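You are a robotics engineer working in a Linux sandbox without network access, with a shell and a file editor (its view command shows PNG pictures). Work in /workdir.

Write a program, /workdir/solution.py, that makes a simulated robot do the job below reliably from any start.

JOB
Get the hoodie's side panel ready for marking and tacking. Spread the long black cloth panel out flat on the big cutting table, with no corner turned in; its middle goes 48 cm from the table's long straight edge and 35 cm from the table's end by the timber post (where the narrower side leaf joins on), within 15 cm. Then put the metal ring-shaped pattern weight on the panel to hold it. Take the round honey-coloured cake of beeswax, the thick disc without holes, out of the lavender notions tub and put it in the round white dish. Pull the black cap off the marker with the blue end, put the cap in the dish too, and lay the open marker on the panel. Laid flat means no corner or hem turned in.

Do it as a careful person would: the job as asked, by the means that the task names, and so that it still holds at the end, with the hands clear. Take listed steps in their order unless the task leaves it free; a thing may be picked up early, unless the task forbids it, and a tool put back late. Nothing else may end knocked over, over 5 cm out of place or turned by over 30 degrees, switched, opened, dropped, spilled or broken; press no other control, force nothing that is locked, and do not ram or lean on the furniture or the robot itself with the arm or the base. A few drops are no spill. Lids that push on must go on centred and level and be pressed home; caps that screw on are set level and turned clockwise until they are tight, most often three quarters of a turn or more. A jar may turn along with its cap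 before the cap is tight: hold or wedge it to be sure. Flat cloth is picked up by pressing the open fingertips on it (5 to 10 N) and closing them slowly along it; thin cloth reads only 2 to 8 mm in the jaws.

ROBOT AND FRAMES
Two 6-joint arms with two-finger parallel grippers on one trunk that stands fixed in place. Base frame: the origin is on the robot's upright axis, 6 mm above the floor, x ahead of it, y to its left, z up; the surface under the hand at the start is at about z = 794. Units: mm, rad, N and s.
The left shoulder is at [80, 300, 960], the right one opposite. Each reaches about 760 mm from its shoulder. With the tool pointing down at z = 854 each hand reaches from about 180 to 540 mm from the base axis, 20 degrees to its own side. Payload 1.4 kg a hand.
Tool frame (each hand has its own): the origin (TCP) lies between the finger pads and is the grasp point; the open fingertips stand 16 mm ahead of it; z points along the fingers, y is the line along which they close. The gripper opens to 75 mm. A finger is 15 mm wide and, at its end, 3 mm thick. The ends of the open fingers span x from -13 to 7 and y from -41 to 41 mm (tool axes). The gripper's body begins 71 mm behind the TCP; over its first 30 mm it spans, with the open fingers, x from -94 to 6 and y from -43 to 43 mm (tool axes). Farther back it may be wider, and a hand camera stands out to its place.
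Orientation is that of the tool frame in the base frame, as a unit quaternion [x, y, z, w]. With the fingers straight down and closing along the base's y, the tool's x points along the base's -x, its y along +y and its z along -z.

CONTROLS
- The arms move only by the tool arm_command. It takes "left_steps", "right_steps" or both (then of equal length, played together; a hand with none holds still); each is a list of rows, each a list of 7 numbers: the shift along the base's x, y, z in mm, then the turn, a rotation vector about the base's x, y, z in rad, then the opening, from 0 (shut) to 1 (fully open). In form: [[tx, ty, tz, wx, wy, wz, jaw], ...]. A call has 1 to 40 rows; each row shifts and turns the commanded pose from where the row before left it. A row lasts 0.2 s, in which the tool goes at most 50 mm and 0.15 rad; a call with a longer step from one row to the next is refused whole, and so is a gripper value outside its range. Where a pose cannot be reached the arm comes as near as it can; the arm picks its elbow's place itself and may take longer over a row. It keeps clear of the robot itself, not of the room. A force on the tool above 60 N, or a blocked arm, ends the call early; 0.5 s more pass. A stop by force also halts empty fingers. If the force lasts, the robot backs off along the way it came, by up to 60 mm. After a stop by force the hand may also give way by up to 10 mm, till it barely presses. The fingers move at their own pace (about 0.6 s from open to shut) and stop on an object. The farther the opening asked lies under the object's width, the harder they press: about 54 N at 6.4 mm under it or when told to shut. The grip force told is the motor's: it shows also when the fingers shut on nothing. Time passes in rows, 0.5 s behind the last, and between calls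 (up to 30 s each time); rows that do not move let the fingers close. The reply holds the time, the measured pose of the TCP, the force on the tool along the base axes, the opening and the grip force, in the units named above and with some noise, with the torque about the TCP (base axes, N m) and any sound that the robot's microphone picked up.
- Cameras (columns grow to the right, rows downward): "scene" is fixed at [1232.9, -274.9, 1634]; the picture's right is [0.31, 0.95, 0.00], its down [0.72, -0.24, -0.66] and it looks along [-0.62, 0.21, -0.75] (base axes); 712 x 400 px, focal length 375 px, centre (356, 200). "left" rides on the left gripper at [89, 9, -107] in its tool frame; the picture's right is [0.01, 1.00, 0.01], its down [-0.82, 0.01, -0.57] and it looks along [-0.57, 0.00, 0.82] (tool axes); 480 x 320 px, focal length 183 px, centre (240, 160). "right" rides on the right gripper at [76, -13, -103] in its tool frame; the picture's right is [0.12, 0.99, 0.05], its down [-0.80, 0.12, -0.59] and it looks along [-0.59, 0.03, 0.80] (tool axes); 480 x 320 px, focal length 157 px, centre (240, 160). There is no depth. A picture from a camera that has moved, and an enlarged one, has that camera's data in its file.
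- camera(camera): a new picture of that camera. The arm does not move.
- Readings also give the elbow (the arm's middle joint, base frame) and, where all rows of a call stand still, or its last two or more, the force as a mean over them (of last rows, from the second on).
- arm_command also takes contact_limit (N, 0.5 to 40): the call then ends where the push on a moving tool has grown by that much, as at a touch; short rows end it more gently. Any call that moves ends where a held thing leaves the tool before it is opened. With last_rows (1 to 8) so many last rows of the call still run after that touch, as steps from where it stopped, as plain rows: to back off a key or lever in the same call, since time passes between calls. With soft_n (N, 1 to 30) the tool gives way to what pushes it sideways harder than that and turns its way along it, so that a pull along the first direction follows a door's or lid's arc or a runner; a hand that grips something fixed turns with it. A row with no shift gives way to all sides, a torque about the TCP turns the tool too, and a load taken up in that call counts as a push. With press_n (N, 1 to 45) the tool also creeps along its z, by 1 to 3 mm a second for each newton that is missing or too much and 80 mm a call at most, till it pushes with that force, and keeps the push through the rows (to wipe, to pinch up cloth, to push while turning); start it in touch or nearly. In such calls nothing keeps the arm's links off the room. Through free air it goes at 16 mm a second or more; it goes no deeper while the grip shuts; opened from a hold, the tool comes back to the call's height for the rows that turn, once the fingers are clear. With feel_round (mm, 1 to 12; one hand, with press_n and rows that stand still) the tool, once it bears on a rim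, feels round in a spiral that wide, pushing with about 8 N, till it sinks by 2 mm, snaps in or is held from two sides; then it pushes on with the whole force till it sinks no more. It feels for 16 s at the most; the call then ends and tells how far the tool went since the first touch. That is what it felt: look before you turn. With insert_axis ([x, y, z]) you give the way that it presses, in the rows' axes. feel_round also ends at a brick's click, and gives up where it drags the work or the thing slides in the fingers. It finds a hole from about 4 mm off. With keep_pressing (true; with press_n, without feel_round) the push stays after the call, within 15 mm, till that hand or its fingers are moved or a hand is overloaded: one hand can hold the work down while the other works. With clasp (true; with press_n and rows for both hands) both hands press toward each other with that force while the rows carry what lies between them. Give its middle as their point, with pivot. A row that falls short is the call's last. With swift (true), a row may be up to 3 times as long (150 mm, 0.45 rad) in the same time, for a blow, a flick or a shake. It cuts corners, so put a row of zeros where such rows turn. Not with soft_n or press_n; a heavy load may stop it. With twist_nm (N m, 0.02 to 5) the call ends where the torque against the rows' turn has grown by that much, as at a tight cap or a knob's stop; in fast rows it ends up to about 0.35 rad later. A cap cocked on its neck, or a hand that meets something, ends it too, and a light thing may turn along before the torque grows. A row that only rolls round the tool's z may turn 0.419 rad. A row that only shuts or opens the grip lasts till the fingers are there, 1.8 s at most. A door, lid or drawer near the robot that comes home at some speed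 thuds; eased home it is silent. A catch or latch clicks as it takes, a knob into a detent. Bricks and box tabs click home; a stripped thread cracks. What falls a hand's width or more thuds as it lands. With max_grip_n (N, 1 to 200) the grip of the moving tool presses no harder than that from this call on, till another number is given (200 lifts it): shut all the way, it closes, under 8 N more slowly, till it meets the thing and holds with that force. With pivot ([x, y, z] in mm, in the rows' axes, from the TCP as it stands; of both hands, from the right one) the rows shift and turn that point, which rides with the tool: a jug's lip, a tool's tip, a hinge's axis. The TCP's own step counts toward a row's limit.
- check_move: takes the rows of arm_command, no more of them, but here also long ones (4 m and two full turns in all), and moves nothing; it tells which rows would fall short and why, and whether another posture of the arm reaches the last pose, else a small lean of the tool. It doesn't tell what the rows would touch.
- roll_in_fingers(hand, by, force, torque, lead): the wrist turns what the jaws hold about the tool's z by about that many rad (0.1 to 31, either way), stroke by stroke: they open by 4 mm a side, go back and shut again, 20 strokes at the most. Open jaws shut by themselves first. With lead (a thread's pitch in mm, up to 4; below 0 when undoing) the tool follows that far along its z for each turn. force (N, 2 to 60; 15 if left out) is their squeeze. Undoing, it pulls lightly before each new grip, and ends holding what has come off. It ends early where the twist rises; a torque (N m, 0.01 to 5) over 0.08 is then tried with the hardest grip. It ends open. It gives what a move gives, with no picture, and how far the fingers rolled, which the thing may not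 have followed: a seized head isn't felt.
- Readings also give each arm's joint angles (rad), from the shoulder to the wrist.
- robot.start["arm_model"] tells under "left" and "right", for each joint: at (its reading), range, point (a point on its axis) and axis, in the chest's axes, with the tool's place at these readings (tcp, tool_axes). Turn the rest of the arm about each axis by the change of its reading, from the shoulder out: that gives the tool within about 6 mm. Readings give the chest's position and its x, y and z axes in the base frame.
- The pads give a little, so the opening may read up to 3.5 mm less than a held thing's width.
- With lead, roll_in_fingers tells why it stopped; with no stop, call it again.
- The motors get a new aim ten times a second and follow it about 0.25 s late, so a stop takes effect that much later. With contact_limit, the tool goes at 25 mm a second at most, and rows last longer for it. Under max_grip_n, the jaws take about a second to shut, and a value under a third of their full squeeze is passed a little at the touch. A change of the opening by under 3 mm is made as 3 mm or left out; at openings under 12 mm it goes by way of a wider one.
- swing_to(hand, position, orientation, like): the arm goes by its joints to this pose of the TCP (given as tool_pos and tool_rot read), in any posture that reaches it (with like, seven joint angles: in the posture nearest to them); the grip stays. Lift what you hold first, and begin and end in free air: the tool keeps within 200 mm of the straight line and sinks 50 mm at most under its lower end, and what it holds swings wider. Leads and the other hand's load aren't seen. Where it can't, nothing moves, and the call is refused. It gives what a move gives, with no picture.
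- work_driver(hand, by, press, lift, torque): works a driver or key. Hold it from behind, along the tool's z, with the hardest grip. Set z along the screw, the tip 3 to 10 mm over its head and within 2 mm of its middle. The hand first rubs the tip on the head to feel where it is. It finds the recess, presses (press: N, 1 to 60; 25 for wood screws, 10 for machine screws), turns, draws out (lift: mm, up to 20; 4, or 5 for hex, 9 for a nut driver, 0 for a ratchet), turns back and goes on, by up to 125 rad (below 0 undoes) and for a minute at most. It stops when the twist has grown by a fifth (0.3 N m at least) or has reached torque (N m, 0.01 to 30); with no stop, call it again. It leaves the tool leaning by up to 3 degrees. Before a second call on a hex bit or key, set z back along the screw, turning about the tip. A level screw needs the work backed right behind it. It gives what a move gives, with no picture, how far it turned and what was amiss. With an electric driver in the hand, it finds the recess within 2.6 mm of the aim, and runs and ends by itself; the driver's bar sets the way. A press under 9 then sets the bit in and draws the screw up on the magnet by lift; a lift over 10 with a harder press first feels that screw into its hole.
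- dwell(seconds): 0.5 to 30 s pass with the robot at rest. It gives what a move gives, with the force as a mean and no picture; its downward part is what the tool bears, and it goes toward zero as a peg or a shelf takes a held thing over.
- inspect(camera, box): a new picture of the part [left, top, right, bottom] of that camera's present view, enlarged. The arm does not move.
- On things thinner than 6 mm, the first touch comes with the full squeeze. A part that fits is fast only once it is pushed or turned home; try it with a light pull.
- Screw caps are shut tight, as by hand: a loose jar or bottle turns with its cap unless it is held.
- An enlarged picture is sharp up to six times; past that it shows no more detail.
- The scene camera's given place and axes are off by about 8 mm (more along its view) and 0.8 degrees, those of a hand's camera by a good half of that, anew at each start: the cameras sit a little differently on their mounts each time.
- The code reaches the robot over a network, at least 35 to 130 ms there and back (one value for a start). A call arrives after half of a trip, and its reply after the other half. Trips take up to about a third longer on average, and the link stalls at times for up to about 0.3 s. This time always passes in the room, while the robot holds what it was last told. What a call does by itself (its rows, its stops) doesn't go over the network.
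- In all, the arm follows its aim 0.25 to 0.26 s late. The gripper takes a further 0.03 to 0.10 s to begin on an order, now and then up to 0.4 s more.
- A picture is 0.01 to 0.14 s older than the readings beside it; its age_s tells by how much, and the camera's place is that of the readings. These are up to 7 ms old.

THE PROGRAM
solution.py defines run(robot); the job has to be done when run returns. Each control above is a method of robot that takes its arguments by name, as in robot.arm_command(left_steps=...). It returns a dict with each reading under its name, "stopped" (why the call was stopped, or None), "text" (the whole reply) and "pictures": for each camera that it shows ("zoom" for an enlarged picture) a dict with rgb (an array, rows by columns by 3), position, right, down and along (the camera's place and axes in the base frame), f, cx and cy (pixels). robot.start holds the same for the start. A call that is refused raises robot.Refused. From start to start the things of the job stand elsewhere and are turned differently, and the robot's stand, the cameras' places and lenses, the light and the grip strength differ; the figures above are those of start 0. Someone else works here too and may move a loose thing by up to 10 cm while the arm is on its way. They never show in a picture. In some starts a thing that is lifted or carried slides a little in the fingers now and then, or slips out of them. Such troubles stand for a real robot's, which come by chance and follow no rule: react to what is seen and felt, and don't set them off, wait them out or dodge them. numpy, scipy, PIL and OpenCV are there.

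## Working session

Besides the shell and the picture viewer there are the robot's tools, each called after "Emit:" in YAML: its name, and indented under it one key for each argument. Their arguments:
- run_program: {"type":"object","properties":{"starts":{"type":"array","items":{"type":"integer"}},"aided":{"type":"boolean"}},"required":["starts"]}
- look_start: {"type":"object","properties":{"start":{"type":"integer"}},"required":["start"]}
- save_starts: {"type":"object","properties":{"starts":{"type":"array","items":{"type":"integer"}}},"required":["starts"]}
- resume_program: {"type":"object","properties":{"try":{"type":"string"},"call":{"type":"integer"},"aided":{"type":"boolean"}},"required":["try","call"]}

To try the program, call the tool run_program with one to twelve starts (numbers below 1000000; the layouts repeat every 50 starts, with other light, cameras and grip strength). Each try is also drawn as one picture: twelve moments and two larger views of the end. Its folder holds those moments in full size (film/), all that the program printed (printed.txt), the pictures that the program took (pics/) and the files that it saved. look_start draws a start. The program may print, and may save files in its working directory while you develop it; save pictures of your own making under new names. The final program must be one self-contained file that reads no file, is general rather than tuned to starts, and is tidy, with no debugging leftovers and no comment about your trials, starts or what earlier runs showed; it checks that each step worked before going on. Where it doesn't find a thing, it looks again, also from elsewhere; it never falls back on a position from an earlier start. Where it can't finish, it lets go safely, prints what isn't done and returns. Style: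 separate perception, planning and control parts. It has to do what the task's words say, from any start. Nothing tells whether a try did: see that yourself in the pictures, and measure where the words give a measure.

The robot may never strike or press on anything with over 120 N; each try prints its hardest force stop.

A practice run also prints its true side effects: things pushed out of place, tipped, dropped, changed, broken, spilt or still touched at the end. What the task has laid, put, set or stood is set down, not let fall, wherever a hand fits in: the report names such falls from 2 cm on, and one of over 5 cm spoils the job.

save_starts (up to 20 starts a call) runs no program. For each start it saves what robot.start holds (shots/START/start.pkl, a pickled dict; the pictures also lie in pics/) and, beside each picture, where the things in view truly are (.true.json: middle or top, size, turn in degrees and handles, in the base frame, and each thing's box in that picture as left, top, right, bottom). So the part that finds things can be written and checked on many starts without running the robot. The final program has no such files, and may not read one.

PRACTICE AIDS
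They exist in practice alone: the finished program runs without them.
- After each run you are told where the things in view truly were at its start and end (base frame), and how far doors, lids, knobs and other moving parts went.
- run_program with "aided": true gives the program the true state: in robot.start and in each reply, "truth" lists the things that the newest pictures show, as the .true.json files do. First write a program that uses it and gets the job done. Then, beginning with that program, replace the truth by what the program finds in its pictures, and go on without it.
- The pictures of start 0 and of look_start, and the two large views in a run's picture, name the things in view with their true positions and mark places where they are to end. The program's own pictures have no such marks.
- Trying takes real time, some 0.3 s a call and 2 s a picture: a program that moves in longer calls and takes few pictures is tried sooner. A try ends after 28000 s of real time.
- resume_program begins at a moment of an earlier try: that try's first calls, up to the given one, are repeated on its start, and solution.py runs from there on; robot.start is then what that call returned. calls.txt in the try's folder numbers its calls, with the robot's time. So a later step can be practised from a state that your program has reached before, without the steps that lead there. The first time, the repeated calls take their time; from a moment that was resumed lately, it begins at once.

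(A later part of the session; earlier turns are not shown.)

```bash
cd /workdir; cat src/10_base.py src/20_view.py
```

```text
"""Gets a hoodie's side panel ready for marking and tacking, with a two-armed robot.

The panel is slid flat to its place and weighted with the ring, the beeswax goes into the dish,
and the marker is uncapped: its cap goes into the dish, the open marker onto the panel.

Parts: geometry and robot model, perception, planning, control, and the job itself.
Lengths are in mm, angles in rad and forces in N, all in the robot's base frame.
"""
import itertools
from contextlib import suppress
from dataclasses import dataclass, replace
from typing import Callable, NamedTuple

import cv2
import numpy as np
from scipy import ndimage
from scipy.optimize import least_squares
from scipy.spatial.transform import Rotation

DEG = np.pi / 180
UP = np.array([0.0, 0.0, 1.0])

# What the job asks for.
GOAL_FROM_EDGE, GOAL_FROM_END, GOAL_TOLERANCE = 480.0, 350.0, 150.0

# Nominal sizes of the furniture and the things.
TABLE_Z = 794.0
LEAF_WIDTH = 480.0
PANEL_LENGTH, PANEL_WIDTH = 337.0, 112.0
RING_RADIUS, RING_HOLE, RING_HEIGHT = 31.0, 10.5, 8.0
WAX_RADIUS, WAX_TOP_RADIUS, WAX_HEIGHT = 22.0, 20.8, 16.0
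WAX_PROFILE = ((19.5, 0), (21.4, 2.5), (21.4, 13.5), (19.5, 16))      # radius, depth under its top
DISH_RADIUS, DISH_HEIGHT, DISH_FLOOR = 58.5, 36.0, 7.0
TUB_HEIGHT, TUB_FLOOR = 52.0, 4.0
MARKER_RADIUS, MARKER_LENGTH, CAP_RADIUS, CAP_LENGTH = 7.5, 127.0, 8.0, 38.0
BAND_TO_END, BAND_TO_CAP = 9.0, 90.0      # from the middle of the marker's blue band
BAND_TO_GRIP = 20.0                       # to where the marker is held
GRIP_TO_CAP = BAND_TO_CAP + CAP_LENGTH / 2 - BAND_TO_GRIP
BAND_HEIGHT = 12.0                        # of what shows of that band, over the table


# ======================================================================================
# Geometry and robot model
# ======================================================================================

def norm(vector):
    return float(np.linalg.norm(vector))


def unit(vector):
    return np.asarray(vector, float) / norm(vector)


def flat(vector):
    """The horizontal part of a vector, or of an array of vectors."""
    return np.asarray(vector, float) * [1, 1, 0]


def at_height(point, z):
    return flat(point) + z * UP


def degrees(*angles):
    return np.array(angles, float) * DEG


def heading(yaw):
    return np.array([np.cos(yaw), np.sin(yaw), 0.0])


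COMPASS = np.array([heading(yaw) for yaw in np.arange(0, 360, 7.5) * DEG])


def yaw_of(vector):
    return float(np.arctan2(vector[1], vector[0]))


def wrap(angle, period=2 * np.pi):
    return (angle + period / 2) % period - period / 2


def turn(rotation_vector):
    return cv2.Rodrigues(np.asarray(rotation_vector, float))[0]


def turn_of(matrix):
    return Rotation.from_matrix(matrix).as_rotvec()


def angle_about(axis, start, end):
    """The signed angle about a unit axis from one vector to another."""
    return float(np.arctan2(np.linalg.det([axis, start, end]),
                            start @ end - (start @ axis) * (end @ axis)))


def attitude(yaw, tilt=0.0, roll=0.0):
    """Tool axes for fingers that point down, tilted toward the heading and rolled about it.

    The hand's camera is then behind the fingers and looks along the heading.
    """
    return turn(yaw * UP) @ turn([roll, 0, 0]) @ turn([0, -tilt, 0]) @ np.diag([-1.0, 1.0, -1.0])


def tilt_of(rot):
    return float(np.arccos(-rot[2, 2]))


def backward(pose):
    """The horizontal way from a hand's fingertips toward its camera."""
    return unit(flat(pose.rot[:, 0]))


class Pose(NamedTuple):
    """Where the TCP is and how the tool's axes lie."""
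    pos: np.ndarray
    rot: np.ndarray

    @classmethod
    def putting(cls, tool_point, place, rot):
        """The pose in which a point of the tool lies at a place."""
        return cls(place - rot @ tool_point, rot)

    def shifted(self, shift):
        return Pose(self.pos + shift, self.rot)

    def raised_to(self, z):
        return Pose(at_height(self.pos, max(z, self.pos[2])), self.rot)

    def carry(self, tool_points):
        return self.pos + tool_points @ self.rot.T

    def local(self, points):
        return (points - self.pos) @ self.rot

    def line_to(self, end, pace):
        """Poses along the straight way to another pose, at most `pace` apart."""
        shift, twist = end.pos - self.pos, turn_of(end.rot @ self.rot.T)
        count = int(max(norm(shift) / pace, norm(twist) / 0.12)) + 1
        return [Pose(self.pos + part * shift, turn(part * twist) @ self.rot)
                for part in np.arange(1, count + 1) / count]


def box(xs, ys, zs):
    return np.array(list(itertools.product(xs, ys, zs)), float)


MAX_OPENING = 75.0
FINGERTIP = 16.0                          # how far the fingertips stand ahead of the TCP
# Cross-sections of a finger in the tool frame: z, least x, greatest x, thickness.
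FINGER_SECTIONS = ((16, -5, 6, 2.5), (-11, -30, 6, 9), (-34, -52, 6, 17), (-50, -97, 6, 24),
                   (-66, -97, 6, 24))


def finger_parts(opening, side):
    """The convex pieces of one finger (side -1 or 1), as corner points in the tool frame."""
    sections = [box((back, front), (side * opening / 2, side * (opening / 2 + thick)), (z,))
                for z, back, front, thick in FINGER_SECTIONS]
    return [np.vstack(pair) for pair in zip(sections, sections[1:])]


def hand_parts(opening):
    """The convex pieces of a hand without its camera."""
    return [*finger_parts(opening, -1), *finger_parts(opening, 1),
            box((-97, 6), (-46, 46), (-58, -86)), box((-90, -14), (-30, 30), (-86, -135)),
            box((-120, 0), (-45, 45), (-135, -200))]


CAMERA_PARTS = [box((74, 106), (-24, 24), (-100, -130)), box((-14, 80), (-14, 14), (-116, -130))]
JOINT_STIFFNESS = np.array([80e3, 80e3, 80e3, 10e3, 10e3, 10e3])      # N mm per rad
JOINT_GIVE = 0.46                         # a joint much farther behind its aim counts as blocked


def edge_points(parts, count=5):
    """Points along all edges and diagonals of convex parts."""
    return np.vstack([np.linspace(a, b, count) for part in parts
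                      for a, b in itertools.combinations(part, 2)])


def hand_points(opening):
    return np.unique(edge_points(hand_parts(opening) + CAMERA_PARTS).round(1), axis=0)


OPEN_HAND = hand_points(MAX_OPENING)
BASE_PLATE = np.array([150.0, np.inf, 850.0])     # its upper front edge; the arms stand on it


class Chain:
    """Kinematics of one arm: a yaw joint, three pitch joints, a side joint and a roll joint."""

    def __init__(self, model, chest):
        self.used = [i for i, axis in enumerate(model["axis"]) if np.any(axis)]
        self.rest, self.limits, points, axes = (np.array(model[key], float)[self.used]
                                                for key in ("at", "range", "point", "axis"))
        self.points = points + chest
        self.axes = axes / np.linalg.norm(axes, axis=1, keepdims=True)
        self.tcp = np.array(model["tcp"]) + chest
        self.tool = Rotation.from_matrix(np.transpose(model["tool_axes"])).as_matrix()
        along = (self.points[4] - self.points[5]) @ self.axes[5]
        self.wrist = self.points[5] + along * self.axes[5]
        self.foot = self.points[0]

    def links(self, joints):
        """The joints' points and axes, the TCP and the tool's axes at these joint angles."""
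        rot, shift, points, axes = np.eye(3), np.zeros(3), [], []
        for point, axis, angle in zip(self.points, self.axes, joints - self.rest):
            points.append(rot @ point + shift)
            axes.append(rot @ axis)
            rot = rot @ turn(axis * angle)
            shift = points[-1] - rot @ point
        return np.array(points), np.array(axes), rot @ self.tcp + shift, rot @ self.tool

    def pose(self, joints):
        return Pose(*self.links(joints)[2:])

    def jacobian(self, joints):
        points, axes, tcp, _ = self.links(joints)
        return np.hstack([np.cross(axes, tcp - points), axes]).T

    def clears_body(self, pose):
        hand = pose.carry(OPEN_HAND)
        return (np.linalg.norm(np.maximum(hand - BASE_PLATE, 0), axis=1).min() > 20
                and np.linalg.norm(flat(hand - self.foot), axis=1).min() > 65)

    def reaches(self, *poses):
        """Whether all these poses can be taken with some room left in every joint."""
        return all(self.solve(pose, 0.06) is not None and self.clears_body(pose) for pose in poses)

    def within_reach(self, pose):
        """The pose itself, or the nearest reachable one toward the middle of the arm's range."""
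        middle = self.foot + 330 * unit(flat(pose.pos - self.foot))
        way = Pose(at_height(middle, min(pose.pos[2], 990)), pose.rot)
        return next((p for p in [pose, *pose.line_to(way, 3)] if self.reaches(p)), None)

    def swing(self, start, end, pace):
        """Poses along the way by the joints from one pose to another; None if out of reach."""
        first, last = self.solve(start), self.solve(end)
        if first is None or last is None:
            return None
        poses = [start]
        count = int(max(norm(last - first) / 0.1, 1.2 * norm(end.pos - start.pos) / pace)) + 1
        for joints in np.linspace(first, last, count + 1)[1:]:
            poses += poses[-1].line_to(self.pose(joints), pace)
        return poses[1:]

    def strength(self, pose, direction):
        """The greatest force with which the hand can push that way from this pose."""
        give = direction @ self.jacobian(self.solve(pose))[:3] / JOINT_STIFFNESS
        return JOINT_GIVE / abs(give).max()

    def pushing(self, pose, force):
        """The pose to ask for, so that the soft joints rest in this pose under this push."""
        joints = self.solve(pose)
        if joints is None:
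            return None
        return self.pose(joints + force @ self.jacobian(joints)[:3] / JOINT_STIFFNESS)

    def solve(self, pose, margin=0.0):
        """Elbow-up joint angles for a tool pose, or None if it is out of reach."""
        pos, rot = pose
        _, shoulder, elbow, forearm_end = self.points[:4]
        yaw_axis, pitch_axis, _, _, side_axis, roll_axis = self.axes
        wrist = pos + rot @ self.tool.T @ (self.wrist - self.tcp)
        yaw = angle_about(yaw_axis, self.wrist - self.foot, wrist - self.foot)
        undo = turn(-yaw * yaw_axis)
        wrist, change = self.foot + undo @ (wrist - self.foot), undo @ rot @ self.tool.T

        side_at_rest = angle_about(side_axis, pitch_axis, roll_axis)
        spread = np.arccos(np.clip(pitch_axis @ change @ roll_axis, -1, 1))
        side = np.copysign(spread, side_at_rest) - side_at_rest
        swung = turn(side * side_axis)
        pitch = angle_about(pitch_axis, swung @ roll_axis, change @ roll_axis)
        pitched = turn(pitch * pitch_axis)
        roll = angle_about(roll_axis, side_axis, swung.T @ pitched.T @ change @ side_axis)

        span = wrist - pitched @ (self.wrist - forearm_end) - shoulder
        upper, fore = elbow - shoulder, forearm_end - elbow
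        cosine = (span @ span - upper @ upper - fore @ fore) / (2 * norm(upper) * norm(fore))
        if abs(cosine) > np.cos(5 * margin):
            return None
        bend = np.arccos(cosine) - angle_about(pitch_axis, upper, fore)
        lift = angle_about(pitch_axis, upper + turn(bend * pitch_axis) @ fore, span)
        joints = self.rest + [yaw, lift, bend, pitch - lift - bend, side, roll]
        inside = (joints > self.limits[:, 0] + margin) & (joints < self.limits[:, 1] - margin)
        return joints if inside.all() else None


# ======================================================================================
# Perception: cameras and plan views
# ======================================================================================

@dataclass
class View:
    """A picture with its camera; `hidden` marks the pixels that the robot itself covers."""
    rgb: np.ndarray
    origin: np.ndarray
    axes: np.ndarray                      # columns: right, down, along
    focal: float
    centre: np.ndarray
    hidden: np.ndarray

    @classmethod
    def of(cls, picture):
        rgb = np.asarray(picture["rgb"], np.float32)
        axes = np.column_stack([picture[key] for key in ("right", "down", "along")])
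        return cls(rgb, np.array(picture["position"], float), axes, picture["f"],
                   np.array([picture["cx"], picture["cy"]]) - 0.5,
                   np.zeros(rgb.shape[:2], np.uint8))

    def moved(self, pivot, rotation, shift):
        """The same picture, with its camera turned about a pivot and shifted."""
        return replace(self, origin=pivot + rotation @ (self.origin - pivot) + shift,
                       axes=rotation @ self.axes)

    def depth(self, points):
        return (points - self.origin) @ self.axes[:, 2]

    def project(self, points):
        local = (points - self.origin) @ self.axes
        return self.centre + self.focal * local[..., :2] / np.maximum(local[..., 2:], 1.0)

    def on_plane(self, pixels, z):
        """Where the rays through these pixels meet the horizontal plane at height z."""
        rays = (pixels - self.centre) / self.focal @ self.axes[:, :2].T + self.axes[:, 2]
        return self.origin + rays * ((z - self.origin[2]) / rays[..., 2])[..., None]

    def hide(self, parts, margin):
        """Marks convex parts as covering the picture, with a margin in mm around them."""
        for part in parts:
            ahead = part[self.depth(part) > 8]
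            if len(ahead) >= 3:
                outline = cv2.convexHull(self.project(ahead).astype(np.int32))
                pad = margin * self.focal / self.depth(ahead).max()
                cv2.fillConvexPoly(self.hidden, outline, 1)
                cv2.polylines(self.hidden, [outline], True, 1, int(min(2 * pad + 1, 200)))


class Plan:
    """A view redrawn from straight above; it is true to scale for things at its height.

    Rows run along the heading `yaw`, columns to the left of it. Colours are relative to the
    table's white.
    """

    def __init__(self, view, middle, half_size, step, yaw=0.0):
        self.step = step
        self.axes = np.array([heading(yaw), heading(yaw + np.pi / 2)])
        half_size = np.broadcast_to(half_size, 2)
        self.corner = np.asarray(middle, float) - half_size @ self.axes
        self.points = self.world(np.stack(np.indices((2 * half_size / step).astype(int) + 1), -1))
        pixels = np.clip(view.project(self.points), -9, 9999).astype(np.float32)
        blur = 0.35 * step * view.focal / max(norm(middle - view.origin), 1.0)
        rgb = cv2.remap(cv2.GaussianBlur(view.rgb, (0, 0), blur), pixels, None, cv2.INTER_LINEAR,
                        borderMode=cv2.BORDER_REPLICATE)
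        covered = cv2.remap(view.hidden, pixels, None, cv2.INTER_NEAREST, borderValue=1)
        self.seen = (covered == 0) & (view.depth(self.points) > 10)
        sample = rgb[self.seen] if self.seen.any() else rgb.reshape(-1, 3)
        paleness = sample.min(axis=1)
        white = np.median(sample[paleness >= np.percentile(paleness, 75)], axis=0)
        self.rgb = (rgb + 4) / (white + 4)
        self.grey = self.rgb.mean(axis=2)

    def world(self, cells):
        return self.corner + self.step * np.asarray(cells, float) @ self.axes

    def cells(self, points):
        return (points - self.corner) @ self.axes.T / self.step

    def sample(self, layer, points):
        """A layer's values under points in the base frame."""
        cells = np.moveaxis(self.cells(np.atleast_2d(points)), -1, 0)
        return ndimage.map_coordinates(np.asarray(layer, float), cells, order=1, mode="nearest")

    def fill(self, points):
        """The cells within the convex outline of points in the base frame."""
        mask = np.zeros(self.seen.shape, np.uint8)
        corners = self.cells(points)[:, ::-1].round().astype(np.int32)
        return cv2.fillConvexPoly(mask, cv2.convexHull(corners), 1) > 0

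    def smooth(self, layer, size):
        return cv2.GaussianBlur(layer.astype(np.float32), (0, 0), size / self.step)

    def disc(self, radius):
        width = 2 * int(round(radius / self.step)) + 1
        return cv2.getStructuringElement(cv2.MORPH_ELLIPSE, (width, width))

    def share(self, mask, radius):
        """For each cell, how much of a disc around it the mask covers."""
        disc = self.disc(radius).astype(np.float32)
        return cv2.filter2D(mask.astype(np.float32), -1, disc / disc.sum())

    def morph(self, mask, operation, radius):
        return cv2.morphologyEx(mask.astype(np.uint8), operation, self.disc(radius)) > 0

    def tint(self, first, second):
        """The log ratio of two colour channels, damped in the dark."""
        rgb = self.smooth(self.rgb, 1.0) + 0.03
        return np.log(rgb[..., first] / rgb[..., second])

    def blobs(self, mask, least_area):
        """The mask's connected parts of at least this area, the largest first."""
        count, labels, stats, _ = cv2.connectedComponentsWithStats(mask.astype(np.uint8))
        areas = stats[:, cv2.CC_STAT_AREA] * self.step ** 2
        return [labels == i for i in sorted(range(1, count), key=lambda i: -areas[i])
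                if areas[i] >= least_area]

    def outline(self, mask):
        contours, _ = cv2.findContours(mask.astype(np.uint8), cv2.RETR_EXTERNAL,
                                       cv2.CHAIN_APPROX_NONE)
        return self.world(max(contours, key=len)[:, 0, ::-1])

    def edge_field(self):
        """Edges as complex numbers: twice the angle of their normal, and a strength up to 1.

        Whether an edge runs from dark to bright or the other way makes no difference.
        """
        image = self.smooth(np.log(self.rgb + 0.1), max(0.8, 0.6 * self.step))
        along, across = np.gradient(image, self.step, axis=(0, 1))
        field = ((along + 1j * across) ** 2).mean(axis=2)
        power = (along ** 2 + across ** 2).mean(axis=2)
        clear = self.morph(self.seen, cv2.MORPH_ERODE, 2 * self.step)
        noise = 6 * np.percentile(power[clear], 30) if clear.any() else 1.0
        return clear * field / (power + noise + 0.006 ** 2)
```

```bash
cd /workdir; cat src/30_find.py
```

```text
# ======================================================================================
# Perception: finding the things
# ======================================================================================

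RED, GREEN, BLUE = range(3)
WORK_MIDDLE, WORK_HALF_SIZE = np.array([540.0, -100.0, 0.0]), (420, 640)
HEIGHT_DOUBT = 25.0                       # how far a thing may lie off its expected height


@dataclass
class Edge:
    """The table's long straight edge: a point on it and the way into the table."""
    point: np.ndarray
    inward: np.ndarray

    def goal(self, end):
        """Where the panel's middle belongs, given a point on the table's end."""
        along = np.cross(UP, self.inward)
        return (self.point + GOAL_FROM_EDGE * self.inward
                + ((end - self.point) @ along - GOAL_FROM_END) * along)


@dataclass
class Panel:
    middle: np.ndarray
    yaw: float                            # of the long side, pointing away from the robot
    length: float
    area: float
    outline: np.ndarray

    def moved(self, middle, yaw):
        outline = middle + (self.outline - self.middle) @ turn((yaw - self.yaw) * UP).T
        return replace(self, middle=middle, yaw=yaw, outline=outline)

    def shortfall(self, spread):
        """For each way of the compass, how far its hem falls short of the spread panel's."""
        spread = spread.moved(self.middle, self.yaw)
        return (spread.outline @ COMPASS.T).max(axis=0) - (self.outline @ COMPASS.T).max(axis=0)


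@dataclass
class Sighting:
    """Where a thing was seen: the middle of its top, or of the marker's blue band."""
    pos: np.ndarray
    axis: np.ndarray = None               # of a long thing; on the marker, toward its tip
    up: np.ndarray = None                 # the true vertical, as a close view shows it


def plan_for(view, z, near=None, reach=140.0):
    """A plan at height z: of the whole work area, or a finer one around a place."""
    if near is None:
        return Plan(view, at_height(WORK_MIDDLE, z), WORK_HALF_SIZE, 2.0)
    return Plan(view, at_height(near, z), reach, 1.0)


def black_mask(plan):
    return plan.seen & (plan.smooth(plan.grey, plan.step / 2) < 0.42)


def honey_mask(plan):
    warm, yellow = plan.tint(RED, GREEN), plan.tint(GREEN, BLUE)
    return plan.seen & (warm + yellow > 0.2) & (yellow > 0.09) & (warm > 0) & (warm < 0.4)


def cap_mask(plan):
    """Deep black cells, unlike a shadow or the dark side of the beeswax."""
    deep = plan.seen & (plan.grey < 0.33) & ~plan.morph(honey_mask(plan), cv2.MORPH_OPEN, 4)
    return plan.morph(deep, cv2.MORPH_CLOSE, 3)


def tub_mask(plan):
    """The cells that the lavender tub covers. Black cloth is bluish too, but dark all over."""
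    dark = plan.rgb[..., BLUE] < 0.27
    cloth = plan.morph(plan.morph(dark, cv2.MORPH_ERODE, 18), cv2.MORPH_DILATE, 24)
    lavender = plan.seen & (plan.tint(BLUE, RED) > 0.12) & (plan.tint(BLUE, GREEN) > 0.1)
    lavender &= (plan.grey < 0.85) & ~(cloth & dark)
    lavender = plan.morph(plan.morph(lavender, cv2.MORPH_OPEN, 3), cv2.MORPH_CLOSE, 8)
    for blob in plan.blobs(lavender, 1500):
        if (blob & ~dark).sum() * plan.step ** 2 > 1500:
            return plan.fill(plan.points[blob])
    return np.zeros_like(dark)


def find_tub(view, table_z):
    """The outline of the tub's rim, or None."""
    plan = Plan(view, at_height(WORK_MIDDLE, table_z + TUB_HEIGHT), WORK_HALF_SIZE, 3.0)
    mask = tub_mask(plan)
    return plan.outline(mask) if mask.sum() * plan.step ** 2 > 90000 else None


def find_long_edge(view, table_z):
    """The table's long straight edge, which faces the robot, or None."""
    plan = Plan(view, np.array([260, -100, table_z]), (220, 600), 2.0)
    grey = plan.smooth(plan.rgb.min(axis=2), 2.0)
    usable = plan.morph(plan.seen & ~tub_mask(plan), cv2.MORPH_ERODE, 8)
    rise = np.gradient(grey, axis=0) * usable * (np.roll(grey, -4, axis=0) > 0.5)
    crest = (rise > 0.04) & (rise == ndimage.maximum_filter1d(rise, 9, axis=0))
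    crest[[0, -1]] = False
    rows, columns = np.nonzero(crest)
    if len(rows) < 100:
        return None
    before, top, after = (rise[rows + k, columns] for k in (-1, 0, 1))
    rows = rows + 0.5 * (before - after) / (before - 2 * top + after - 1e-9)
    points = plan.world(np.column_stack([rows, columns]))
    best = np.zeros(len(points), bool)
    for yaw in np.arange(-20, 20, 0.4) * DEG:
        offsets = points @ heading(yaw)
        counts = np.bincount(((offsets - offsets.min()) / 3).astype(int))
        close = abs(offsets - offsets.min() - 3 * counts.argmax() - 1.5) < 3
        best = max(best, close, key=np.sum)
    if best.sum() < 100:
        return None
    inward = line_normal(points[best])
    return Edge(at_height(inward * (points[best].mean(axis=0) @ inward), table_z), inward)


def line_normal(points):
    """The horizontal normal, pointing away from the robot, of the line through the points."""
    normal = np.linalg.svd((points - points.mean(axis=0))[:, :2], full_matrices=False)[2][1]
    return np.append(normal * np.sign(normal[0]), 0.0)


def find_table_end(view, edge):
    """A point on the piece of the table's end that stands out beyond the side leaf, or None."""
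    plan = Plan(view, edge.point + (LEAF_WIDTH + 100) * edge.inward, (100, 600), 2.0,
                yaw_of(edge.inward))
    pale = plan.seen & (plan.smooth(plan.rgb.min(axis=2), 2.0) > 0.58)
    pale = plan.morph(pale & (plan.tint(BLUE, RED) < 0.15), cv2.MORPH_OPEN, 10)
    gap = plan.seen & ~pale & (plan.tint(BLUE, RED) < 0.15)
    ends = []
    for row in np.flatnonzero(pale.any(axis=1)):
        last = np.flatnonzero(pale[row])[-1]
        if gap[row, last + 2:last + 12].sum() == 10 and pale[row, last - 20:last].sum() == 20:
            ends.append((row, last + 0.5))
    ends = np.reshape(ends, (-1, 2))
    straight = max((ends[abs(ends[:, 1] - column) <= 2] for column in ends[:, 1]), key=len,
                   default=ends)
    return plan.world(straight.mean(axis=0)) if len(straight) * plan.step >= 36 else None


def find_panel(view, table_z):
    """The black panel with what lies on it, if the view shows all of it on the white table."""
    plan = plan_for(view, table_z + 1)
    black = plan.morph(black_mask(plan) & ~tub_mask(plan), cv2.MORPH_OPEN, 4)
    nominal, inside = PANEL_LENGTH * PANEL_WIDTH, ndimage.binary_erosion(plan.seen, iterations=2)
    for closing in (13, 0):               # over a thing that lies across it, or apart from others
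        for blob in plan.blobs(plan.morph(black, cv2.MORPH_CLOSE, closing), 0.55 * nominal):
            blob = plan.morph(ndimage.binary_fill_holes(blob), cv2.MORPH_OPEN, 10)
            if not 0.55 < blob.sum() * plan.step ** 2 / nominal < 1.3:
                continue
            points, around = plan.points[blob], plan.morph(blob, cv2.MORPH_DILATE, 14) & ~blob
            yaw = wrap(yaw_of(line_normal(points)) + 70 * DEG, np.pi) + 20 * DEG
            length, width = np.sqrt(12) * np.std(points @ turn(yaw * UP)[:, :2], axis=0)
            whole = np.mean(inside[plan.morph(blob, cv2.MORPH_GRADIENT, 2)]) > 0.98
            if (whole and np.mean(plan.grey[around] > 0.45) > 0.6 and np.median(plan.grey[blob]) < 0.3
                    and width < 1.5 * PANEL_WIDTH and length < 1.3 * PANEL_LENGTH):
                return Panel(points.mean(axis=0), yaw, length, len(points) * plan.step ** 2,
                             plan.outline(blob))
    return None


def match_panel(view, panel):
    """A known panel, moved to fit the part of it that a close view shows; or None."""
    best_score, best = 0.0, None
    for yaw in panel.yaw + np.arange(-12, 13, 2) * DEG:
        plan = Plan(view, panel.middle, (300, 200), 2.0, yaw)
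        shape = np.zeros(plan.seen.shape, np.uint8)
        outline = plan.cells(panel.moved(panel.middle, yaw).outline)
        cv2.fillPoly(shape, [outline[:, ::-1].round().astype(np.int32)], 1)
        hem = plan.morph(shape, cv2.MORPH_GRADIENT, 24) * (2.0 * shape - 1)
        hem = hem[50:-50, 50:-50].astype(np.float32)
        rays = view.origin - plan.points
        steepness = rays[..., 2] / np.linalg.norm(rays, axis=2)
        signed = plan.seen * (2.0 * black_mask(plan) - 1) * steepness ** 2
        scores = cv2.matchTemplate(signed.astype(np.float32), hem, cv2.TM_CCORR) / abs(hem).sum()
        scores = plan.smooth(scores, 5)
        if scores.max() > best_score:
            shift = np.array(np.unravel_index(scores.argmax(), scores.shape)) - 50
            best_score = scores.max()
            best = panel.moved(panel.middle + plan.step * shift @ plan.axes, yaw)
    return best if best_score > 0.08 else None


def find_other_cloth(view, panel):
    """Outlines of the other black pieces on the table."""
    plan = plan_for(view, panel.middle[2])
    black = plan.morph(black_mask(plan) & ~tub_mask(plan), cv2.MORPH_OPEN, 12)
    return [plan.outline(blob) for blob in plan.blobs(black, 1200)
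            if blob.sum() * plan.step ** 2 < 0.4 * panel.area]


def circle_score(plan, field, radius, slack):
    """For each cell, how fully a circle of this radius around it is drawn by edges (0 to 1)."""
    half = int((radius + 3 * slack) / plan.step) + 1
    rows, columns = np.mgrid[-half:half + 1, -half:half + 1] * plan.step
    weight = np.exp(-0.5 * ((np.hypot(rows, columns) - radius) / slack) ** 2)
    kernel = weight / weight.sum() * np.exp(2j * np.arctan2(columns, rows))
    return sum(cv2.filter2D(part(field).astype(np.float32), -1, part(kernel).astype(np.float32),
                            borderType=cv2.BORDER_CONSTANT) for part in (np.real, np.imag))


def best_circle(view, plan, score_at, least):
    """The best round thing in a plan, or None if its score is under `least`.

    A thing that looks too large is nearer than the plan's height, so a close view also tells
    how high it lies. `score_at` gives the scores of all cells for an apparent scale.
    """
    steps = int(np.clip(HEIGHT_DOUBT / (view.origin[2] - plan.corner[2]), 0, 0.25) / 0.02) + 1
    scales = np.exp(0.02 * np.arange(-steps, steps + 1))
    scores = np.array([score_at(scale) for scale in scales])
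    if scores.max() < least:
        return None
    cell = np.unravel_index(scores.argmax(), scores.shape)[1:]
    close = np.linalg.norm(plan.points - plan.points[cell], axis=2) < 5
    weights = np.maximum(scores[:, close] - 0.8 * scores.max(), 0) ** 2
    place = np.average(plan.points[close], axis=0, weights=weights.sum(axis=0))
    scale = np.average(scales, weights=weights.sum(axis=1)) if steps > 6 else 1.0
    return Sighting(view.origin + (place - view.origin) / scale)


def fit_outlines(view, guess, outlines, doubt, lean):
    """Sights a thing near a guess in a close view, by its outlines about that point; or None.

    The hand is some degrees off its readings, so the thing may seem to lean. Many places and
    leans are tried, ever closer to those that put the outlines on sharp edges.
    """
    right, down = np.gradient(cv2.GaussianBlur(np.log(view.rgb + 25), (0, 0), 1), axis=(1, 0))
    field = ((right + 1j * down) ** 2).mean(axis=2)
    field /= abs(field) + ndimage.gaussian_filter(abs(field), 3) + 0.008 ** 2
    field = (field - 0.6 * ndimage.gaussian_filter(field, 6)) * (view.hidden == 0)
    random, best = np.random.default_rng(0), np.zeros((1, 5))
    for spread in (1, 0.2, 0.15, 0.1, 0.05):
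        tries = random.choice(best, 20000)
        tries = np.clip(tries + random.uniform(-spread, spread, tries.shape), -1, 1)
        places, slopes = guess + doubt * tries[:, :3], lean * tries[:, 3:]
        blurred, hits = ndimage.gaussian_filter(field, 0.7 + 2 * spread), []
        for outline in outlines:
            rise = slopes @ outline[:, :2].T
            pixels = view.project(places[:, None] + outline + rise[..., None] * UP)
            along = (np.roll(pixels, 1, axis=1) - np.roll(pixels, -1, axis=1)) @ [1, 1j]
            edges = ndimage.map_coordinates(blurred, [pixels[..., 1], pixels[..., 0]], order=1)
            hits.append(-np.real(edges * np.exp(-2j * np.angle(along))))
        scores = np.hstack(hits).mean(axis=1)
        best = tries[np.argsort(-scores)[:200]]
    winner = scores.argmax()
    dbg('rim', scores.max(), places[winner] - guess, slopes[winner] / DEG)
    if scores[winner] < 0.24:
        return None
    return Sighting(places[winner], up=unit(np.append(-slopes[winner], 1)))


def refined(view, thing, outlines, doubt, lean):
    """A sighting, made more exact by the thing's outlines if the view is a close one."""
    if norm(view.origin - thing.pos) > 300:
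        return thing
    return fit_outlines(view, thing.pos, outlines, doubt, lean) or thing


def find_ring(view, z, near=None):
    """The ring weight. It mirrors the room, so only its shape is used."""
    plan = plan_for(view, z, near)
    field = plan.edge_field() * ~tub_mask(plan)

    def score_at(scale):
        rim = np.maximum(circle_score(plan, field, scale * (RING_RADIUS - 0.3), 1.0), 0)
        hole = np.maximum(circle_score(plan, field, scale * RING_HOLE, 0.8), 0)
        return np.cbrt(rim * rim * hole)

    ring = best_circle(view, plan, score_at, 0.4)
    outlines = [(RING_RADIUS - 0.3) * COMPASS, RING_HOLE * COMPASS[::3]]
    return ring and refined(view, ring, outlines, 10, 9 * DEG)


def find_dish(view, z, near=None):
    """The white dish, by its rim."""
    plan = plan_for(view, z, near, 180.0)
    field = plan.edge_field()
    white = (plan.smooth((plan.rgb.min(axis=2) > 0.4) | ~plan.seen, 30) > 0.6) & ~tub_mask(plan)
    return best_circle(
        view, plan, lambda scale: white * circle_score(plan, field, scale * DISH_RADIUS, 1.3), 0.33)


def fit_dish(view, guess):
    return fit_outlines(view, guess, [DISH_RADIUS * COMPASS], [40, 40, HEIGHT_DOUBT], 7 * DEG)


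def find_in_dish(view, dish, mask_of):
    """What lies in the dish, by its colour alone: it may lean on the wall or be partly hidden."""
    plan = Plan(view, dish - DISH_HEIGHT / 2 * UP, 1.5 * DISH_RADIUS, 1.0)
    rim = view.on_plane(view.project(dish + (DISH_RADIUS - 3) * COMPASS), plan.corner[2])
    for blob in plan.blobs(plan.morph(mask_of(plan) & plan.fill(rim), cv2.MORPH_OPEN, 3), 130):
        return Sighting(plan.points[blob].mean(axis=0), np.cross(UP, line_normal(plan.points[blob])))
    return None


def find_wax(view, z, near=None):
    """The beeswax: a plain honey-coloured disc. Its axis points to a bulky neighbour, if any."""
    plan = plan_for(view, z, near)
    grey = plan.smooth(plan.grey, 0.6)
    holes = grey < 0.72 * cv2.morphologyEx(grey, cv2.MORPH_CLOSE, plan.disc(6))
    plain = (plan.share(honey_mask(plan), WAX_RADIUS - 5) > 0.8) & (plan.share(holes, 9) < 0.03)
    field = plan.edge_field()
    wax = best_circle(
        view, plan, lambda scale: plain * circle_score(plan, field, scale * WAX_TOP_RADIUS, 0.8), 0.4)
    if wax:
        body = np.vstack([radius * COMPASS - depth * UP for radius, depth in WAX_PROFILE])
        hull = cv2.convexHull(view.project(wax.pos + body).astype(np.float32), returnPoints=False)
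        wax.pos = view.on_plane(view.project(wax.pos), wax.pos[2] - 2)    # its side adds to the disc
        wax = refined(view, wax, [body[hull[:, 0]]], [12, 12, 7], 4 * DEG)
        around = np.arange(32, 56, 4)[:, None, None] * COMPASS
        points = view.on_plane(view.project(wax.pos), z) + around
        bulk = plan.morph(plan.seen & (plan.tint(RED, BLUE) > -0.12), cv2.MORPH_OPEN, 10)
        toward = plan.sample(bulk, points).mean(axis=0) @ COMPASS / len(COMPASS)
        wax.axis = unit(toward) if norm(toward) > 0.08 else None
    return wax


def find_marker(view, z, near=None):
    """The lying marker with the blue end: a blue band with a white barrel running from it."""
    plan = plan_for(view, z, near, 200.0)
    blue = plan.seen & (plan.tint(BLUE, RED) > 0.3) & (plan.tint(BLUE, GREEN) > 0.17)
    blue &= (plan.rgb[..., BLUE] > 0.3) & ~plan.morph(tub_mask(plan), cv2.MORPH_DILATE, 8)
    field, blueness = plan.edge_field(), plan.tint(BLUE, RED) - 0.25
    yaws = np.arange(0, 360, 1.0) * DEG
    axes = np.array([heading(yaw) for yaw in yaws])

    def strip(layer, band, start, end, aside=0.0):
        """The layer's mean along a stretch of the marker, for each way that it might point."""
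        points = band + np.linspace(start, end, 16)[:, None, None] * axes
        return plan.sample(layer, points + aside * np.cross(UP, axes)).mean(axis=0)

    best_score, best = 0.35, None
    for blob in plan.blobs(blue, 40)[:12]:
        if blob.sum() * plan.step ** 2 > 700:
            continue
        band = np.average(plan.points[blob], axis=0, weights=blueness[blob])
        sides = np.mean([np.max([-strip(field.real, band, 12, 80, side * aside) * np.cos(2 * yaws)
                                 - strip(field.imag, band, 12, 80, side * aside) * np.sin(2 * yaws)
                                 for aside in (7, 8.5, 10)], axis=0) for side in (-1, 1)], axis=0)
        white = strip((plan.grey > 0.35) | ~plan.seen, band, 15, 78)
        cap = np.mean([strip(black_mask(plan), band, BAND_TO_CAP + 6, BAND_TO_CAP + 28, aside)
                       for aside in (-7, -4, 0, 4, 7)], axis=0)
        beside = np.mean([strip(black_mask(plan), band, BAND_TO_CAP, BAND_TO_CAP + 20, aside)
                          for aside in (-16, -13, 13, 16)], axis=0)
        breadth = 3.5 * np.std(plan.points[blob] @ np.cross(UP, axes).T, axis=0)
        score = (sides + 0.7 * np.maximum(cap - beside, 0)) * (white > 0.85)
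        score *= np.minimum(breadth / 12, 1) ** 2     # the tip is blue too, but narrow
        score = ndimage.gaussian_filter1d(score, 1.0, mode="wrap")
        way = score.argmax()
        if score[way] > best_score:
            best_score = score[way]
            best = Sighting(band, axes[way])
    return best


def find_cap(view, z, near=None):
    """The marker's cap: a black oblong that stands out from pale surroundings."""
    plan = plan_for(view, z, near)
    black, inside = plan.morph(cap_mask(plan), cv2.MORPH_OPEN, 4), ndimage.binary_erosion(plan.seen)
    best_score, best = 1.6, None
    for blob in plan.blobs(black, 330):
        points = plan.points[blob]
        width, length = sorted(cv2.minAreaRect(points[:, :2].astype(np.float32))[1])
        if inside[blob].all() and 0.75 < length / CAP_LENGTH < 2 and 1.5 < width / CAP_RADIUS < 5:
            around = plan.morph(blob, cv2.MORPH_DILATE, 8) & ~plan.morph(blob, cv2.MORPH_DILATE, 4)
            contrast = np.percentile(plan.grey[around], 20) / np.median(plan.grey[blob])
            score = contrast * (len(points) * plan.step ** 2 / (width * length)) ** 2
            if score > best_score:
                best_score = score
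                best = Sighting(points.mean(axis=0), np.cross(UP, line_normal(points)))
    return best


def cap_scores(view, expected, axis, places):
    """For places near an expected one, how well a view shows a black cap on a white barrel there.

    One or the other of the two stands out from whatever lies behind.
    """
    across, way = unit(np.cross(axis, UP)), unit(view.origin - expected)
    rim = expected + CAP_RADIUS * COMPASS[:, :2] @ [across, np.cross(axis, across)]
    facing = view.moved(expected, turn(np.arccos(way[2]) * unit(np.cross(way, UP))), 0)
    plan = Plan(facing, expected, 110, 1.0)
    cap, barrel = (plan.fill(facing.on_plane(view.project(np.vstack(
        [rim + end * CAP_LENGTH * axis for end in ends])), expected[2]))
        for ends in ((0.5, -0.5), (-0.5, -1.8)))
    marker = cap | barrel
    around_cap, around_barrel = (plan.morph(part, cv2.MORPH_DILATE, 6) & ~marker
                                 for part in (cap, barrel))
    pattern = sum(weight * part / max(part.sum(), 1) for weight, part in (
        (1, cap), (-0.7, around_cap), (-1, marker & ~cap), (0.7, around_barrel)))
    fit = cv2.filter2D(black_mask(plan).astype(np.float32), -1, pattern)
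    fit = plan.smooth(cv2.dilate(fit, plan.disc(2)), 1.5)
    return plan.sample(fit, facing.on_plane(view.project(places), expected[2]))


def find_held_cap(views, grip, axes):
    """The cap of a marker that is gripped near a point and lies along one of these axes."""
    offsets = box(*[np.arange(-39, 40, 1.5)] * 3)
    best_score, best = 0.55, None
    for axis in axes:
        expected = grip + GRIP_TO_CAP * axis
        scores = np.mean([cap_scores(view, expected, axis, expected + offsets) for view in views],
                         axis=0) - (offsets ** 2).sum(axis=1) / 120 ** 2
        if scores.max() > best_score:
            best_score, best = scores.max(), Sighting(expected + offsets[scores.argmax()], axis)
    dbg('held cap', round(best_score, 2), best)
    return best


def find_fingertip(view, tip, root):
    """The pixel of a dark fingertip against a pale background, near where it should be."""
    guess, per_mm = view.project(tip), view.focal / view.depth(tip)
    pixels = np.stack(np.indices(view.hidden.shape)[::-1], -1)
    window = np.linalg.norm(pixels - guess, axis=2) < 17 * per_mm
    grey = cv2.GaussianBlur(view.rgb.mean(axis=2), (0, 0), 0.2 * per_mm)
    dark, pale = np.percentile(grey[window], [1, 60])
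    labels, count = ndimage.label(window & (grey < 0.6 * dark + 0.4 * pale))
    if pale < 1.6 * dark or count == 0:
        return None
    ahead = (pixels - guess) @ unit(guess - view.project(root)) / per_mm
    finger = labels == 1 + np.bincount(labels[ahead < 0], minlength=2)[1:].argmax()
    wedge, point = (finger & (ahead > ahead[finger].max() - length) for length in (6, 1))
    return pixels[point].mean(axis=0) if 15 < wedge.sum() / per_mm ** 2 < 45 else None


def find_camera_shift(views, opening):
    """How far a hand's camera sits from its given place; the views are in the tool frame."""
    tips = np.array([[6.0, side * (opening / 2 + 1.2), FINGERTIP] for side in (-1, 1)])
    sightings = [[find_fingertip(view, tip, tip * [0, 1.1, -0.7]) for view in views] for tip in tips]
    camera = views[0]
    for pixels in itertools.product(*sightings):
        if all(pixel is not None for pixel in pixels):
            fit = least_squares(lambda shift: (camera.project(tips - shift) - pixels).ravel(),
                                np.zeros(3))
            if norm(fit.fun) * camera.depth(tips[0]) / camera.focal < 1.5 and norm(fit.x) < 20:
                return fit.x
    return None
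```

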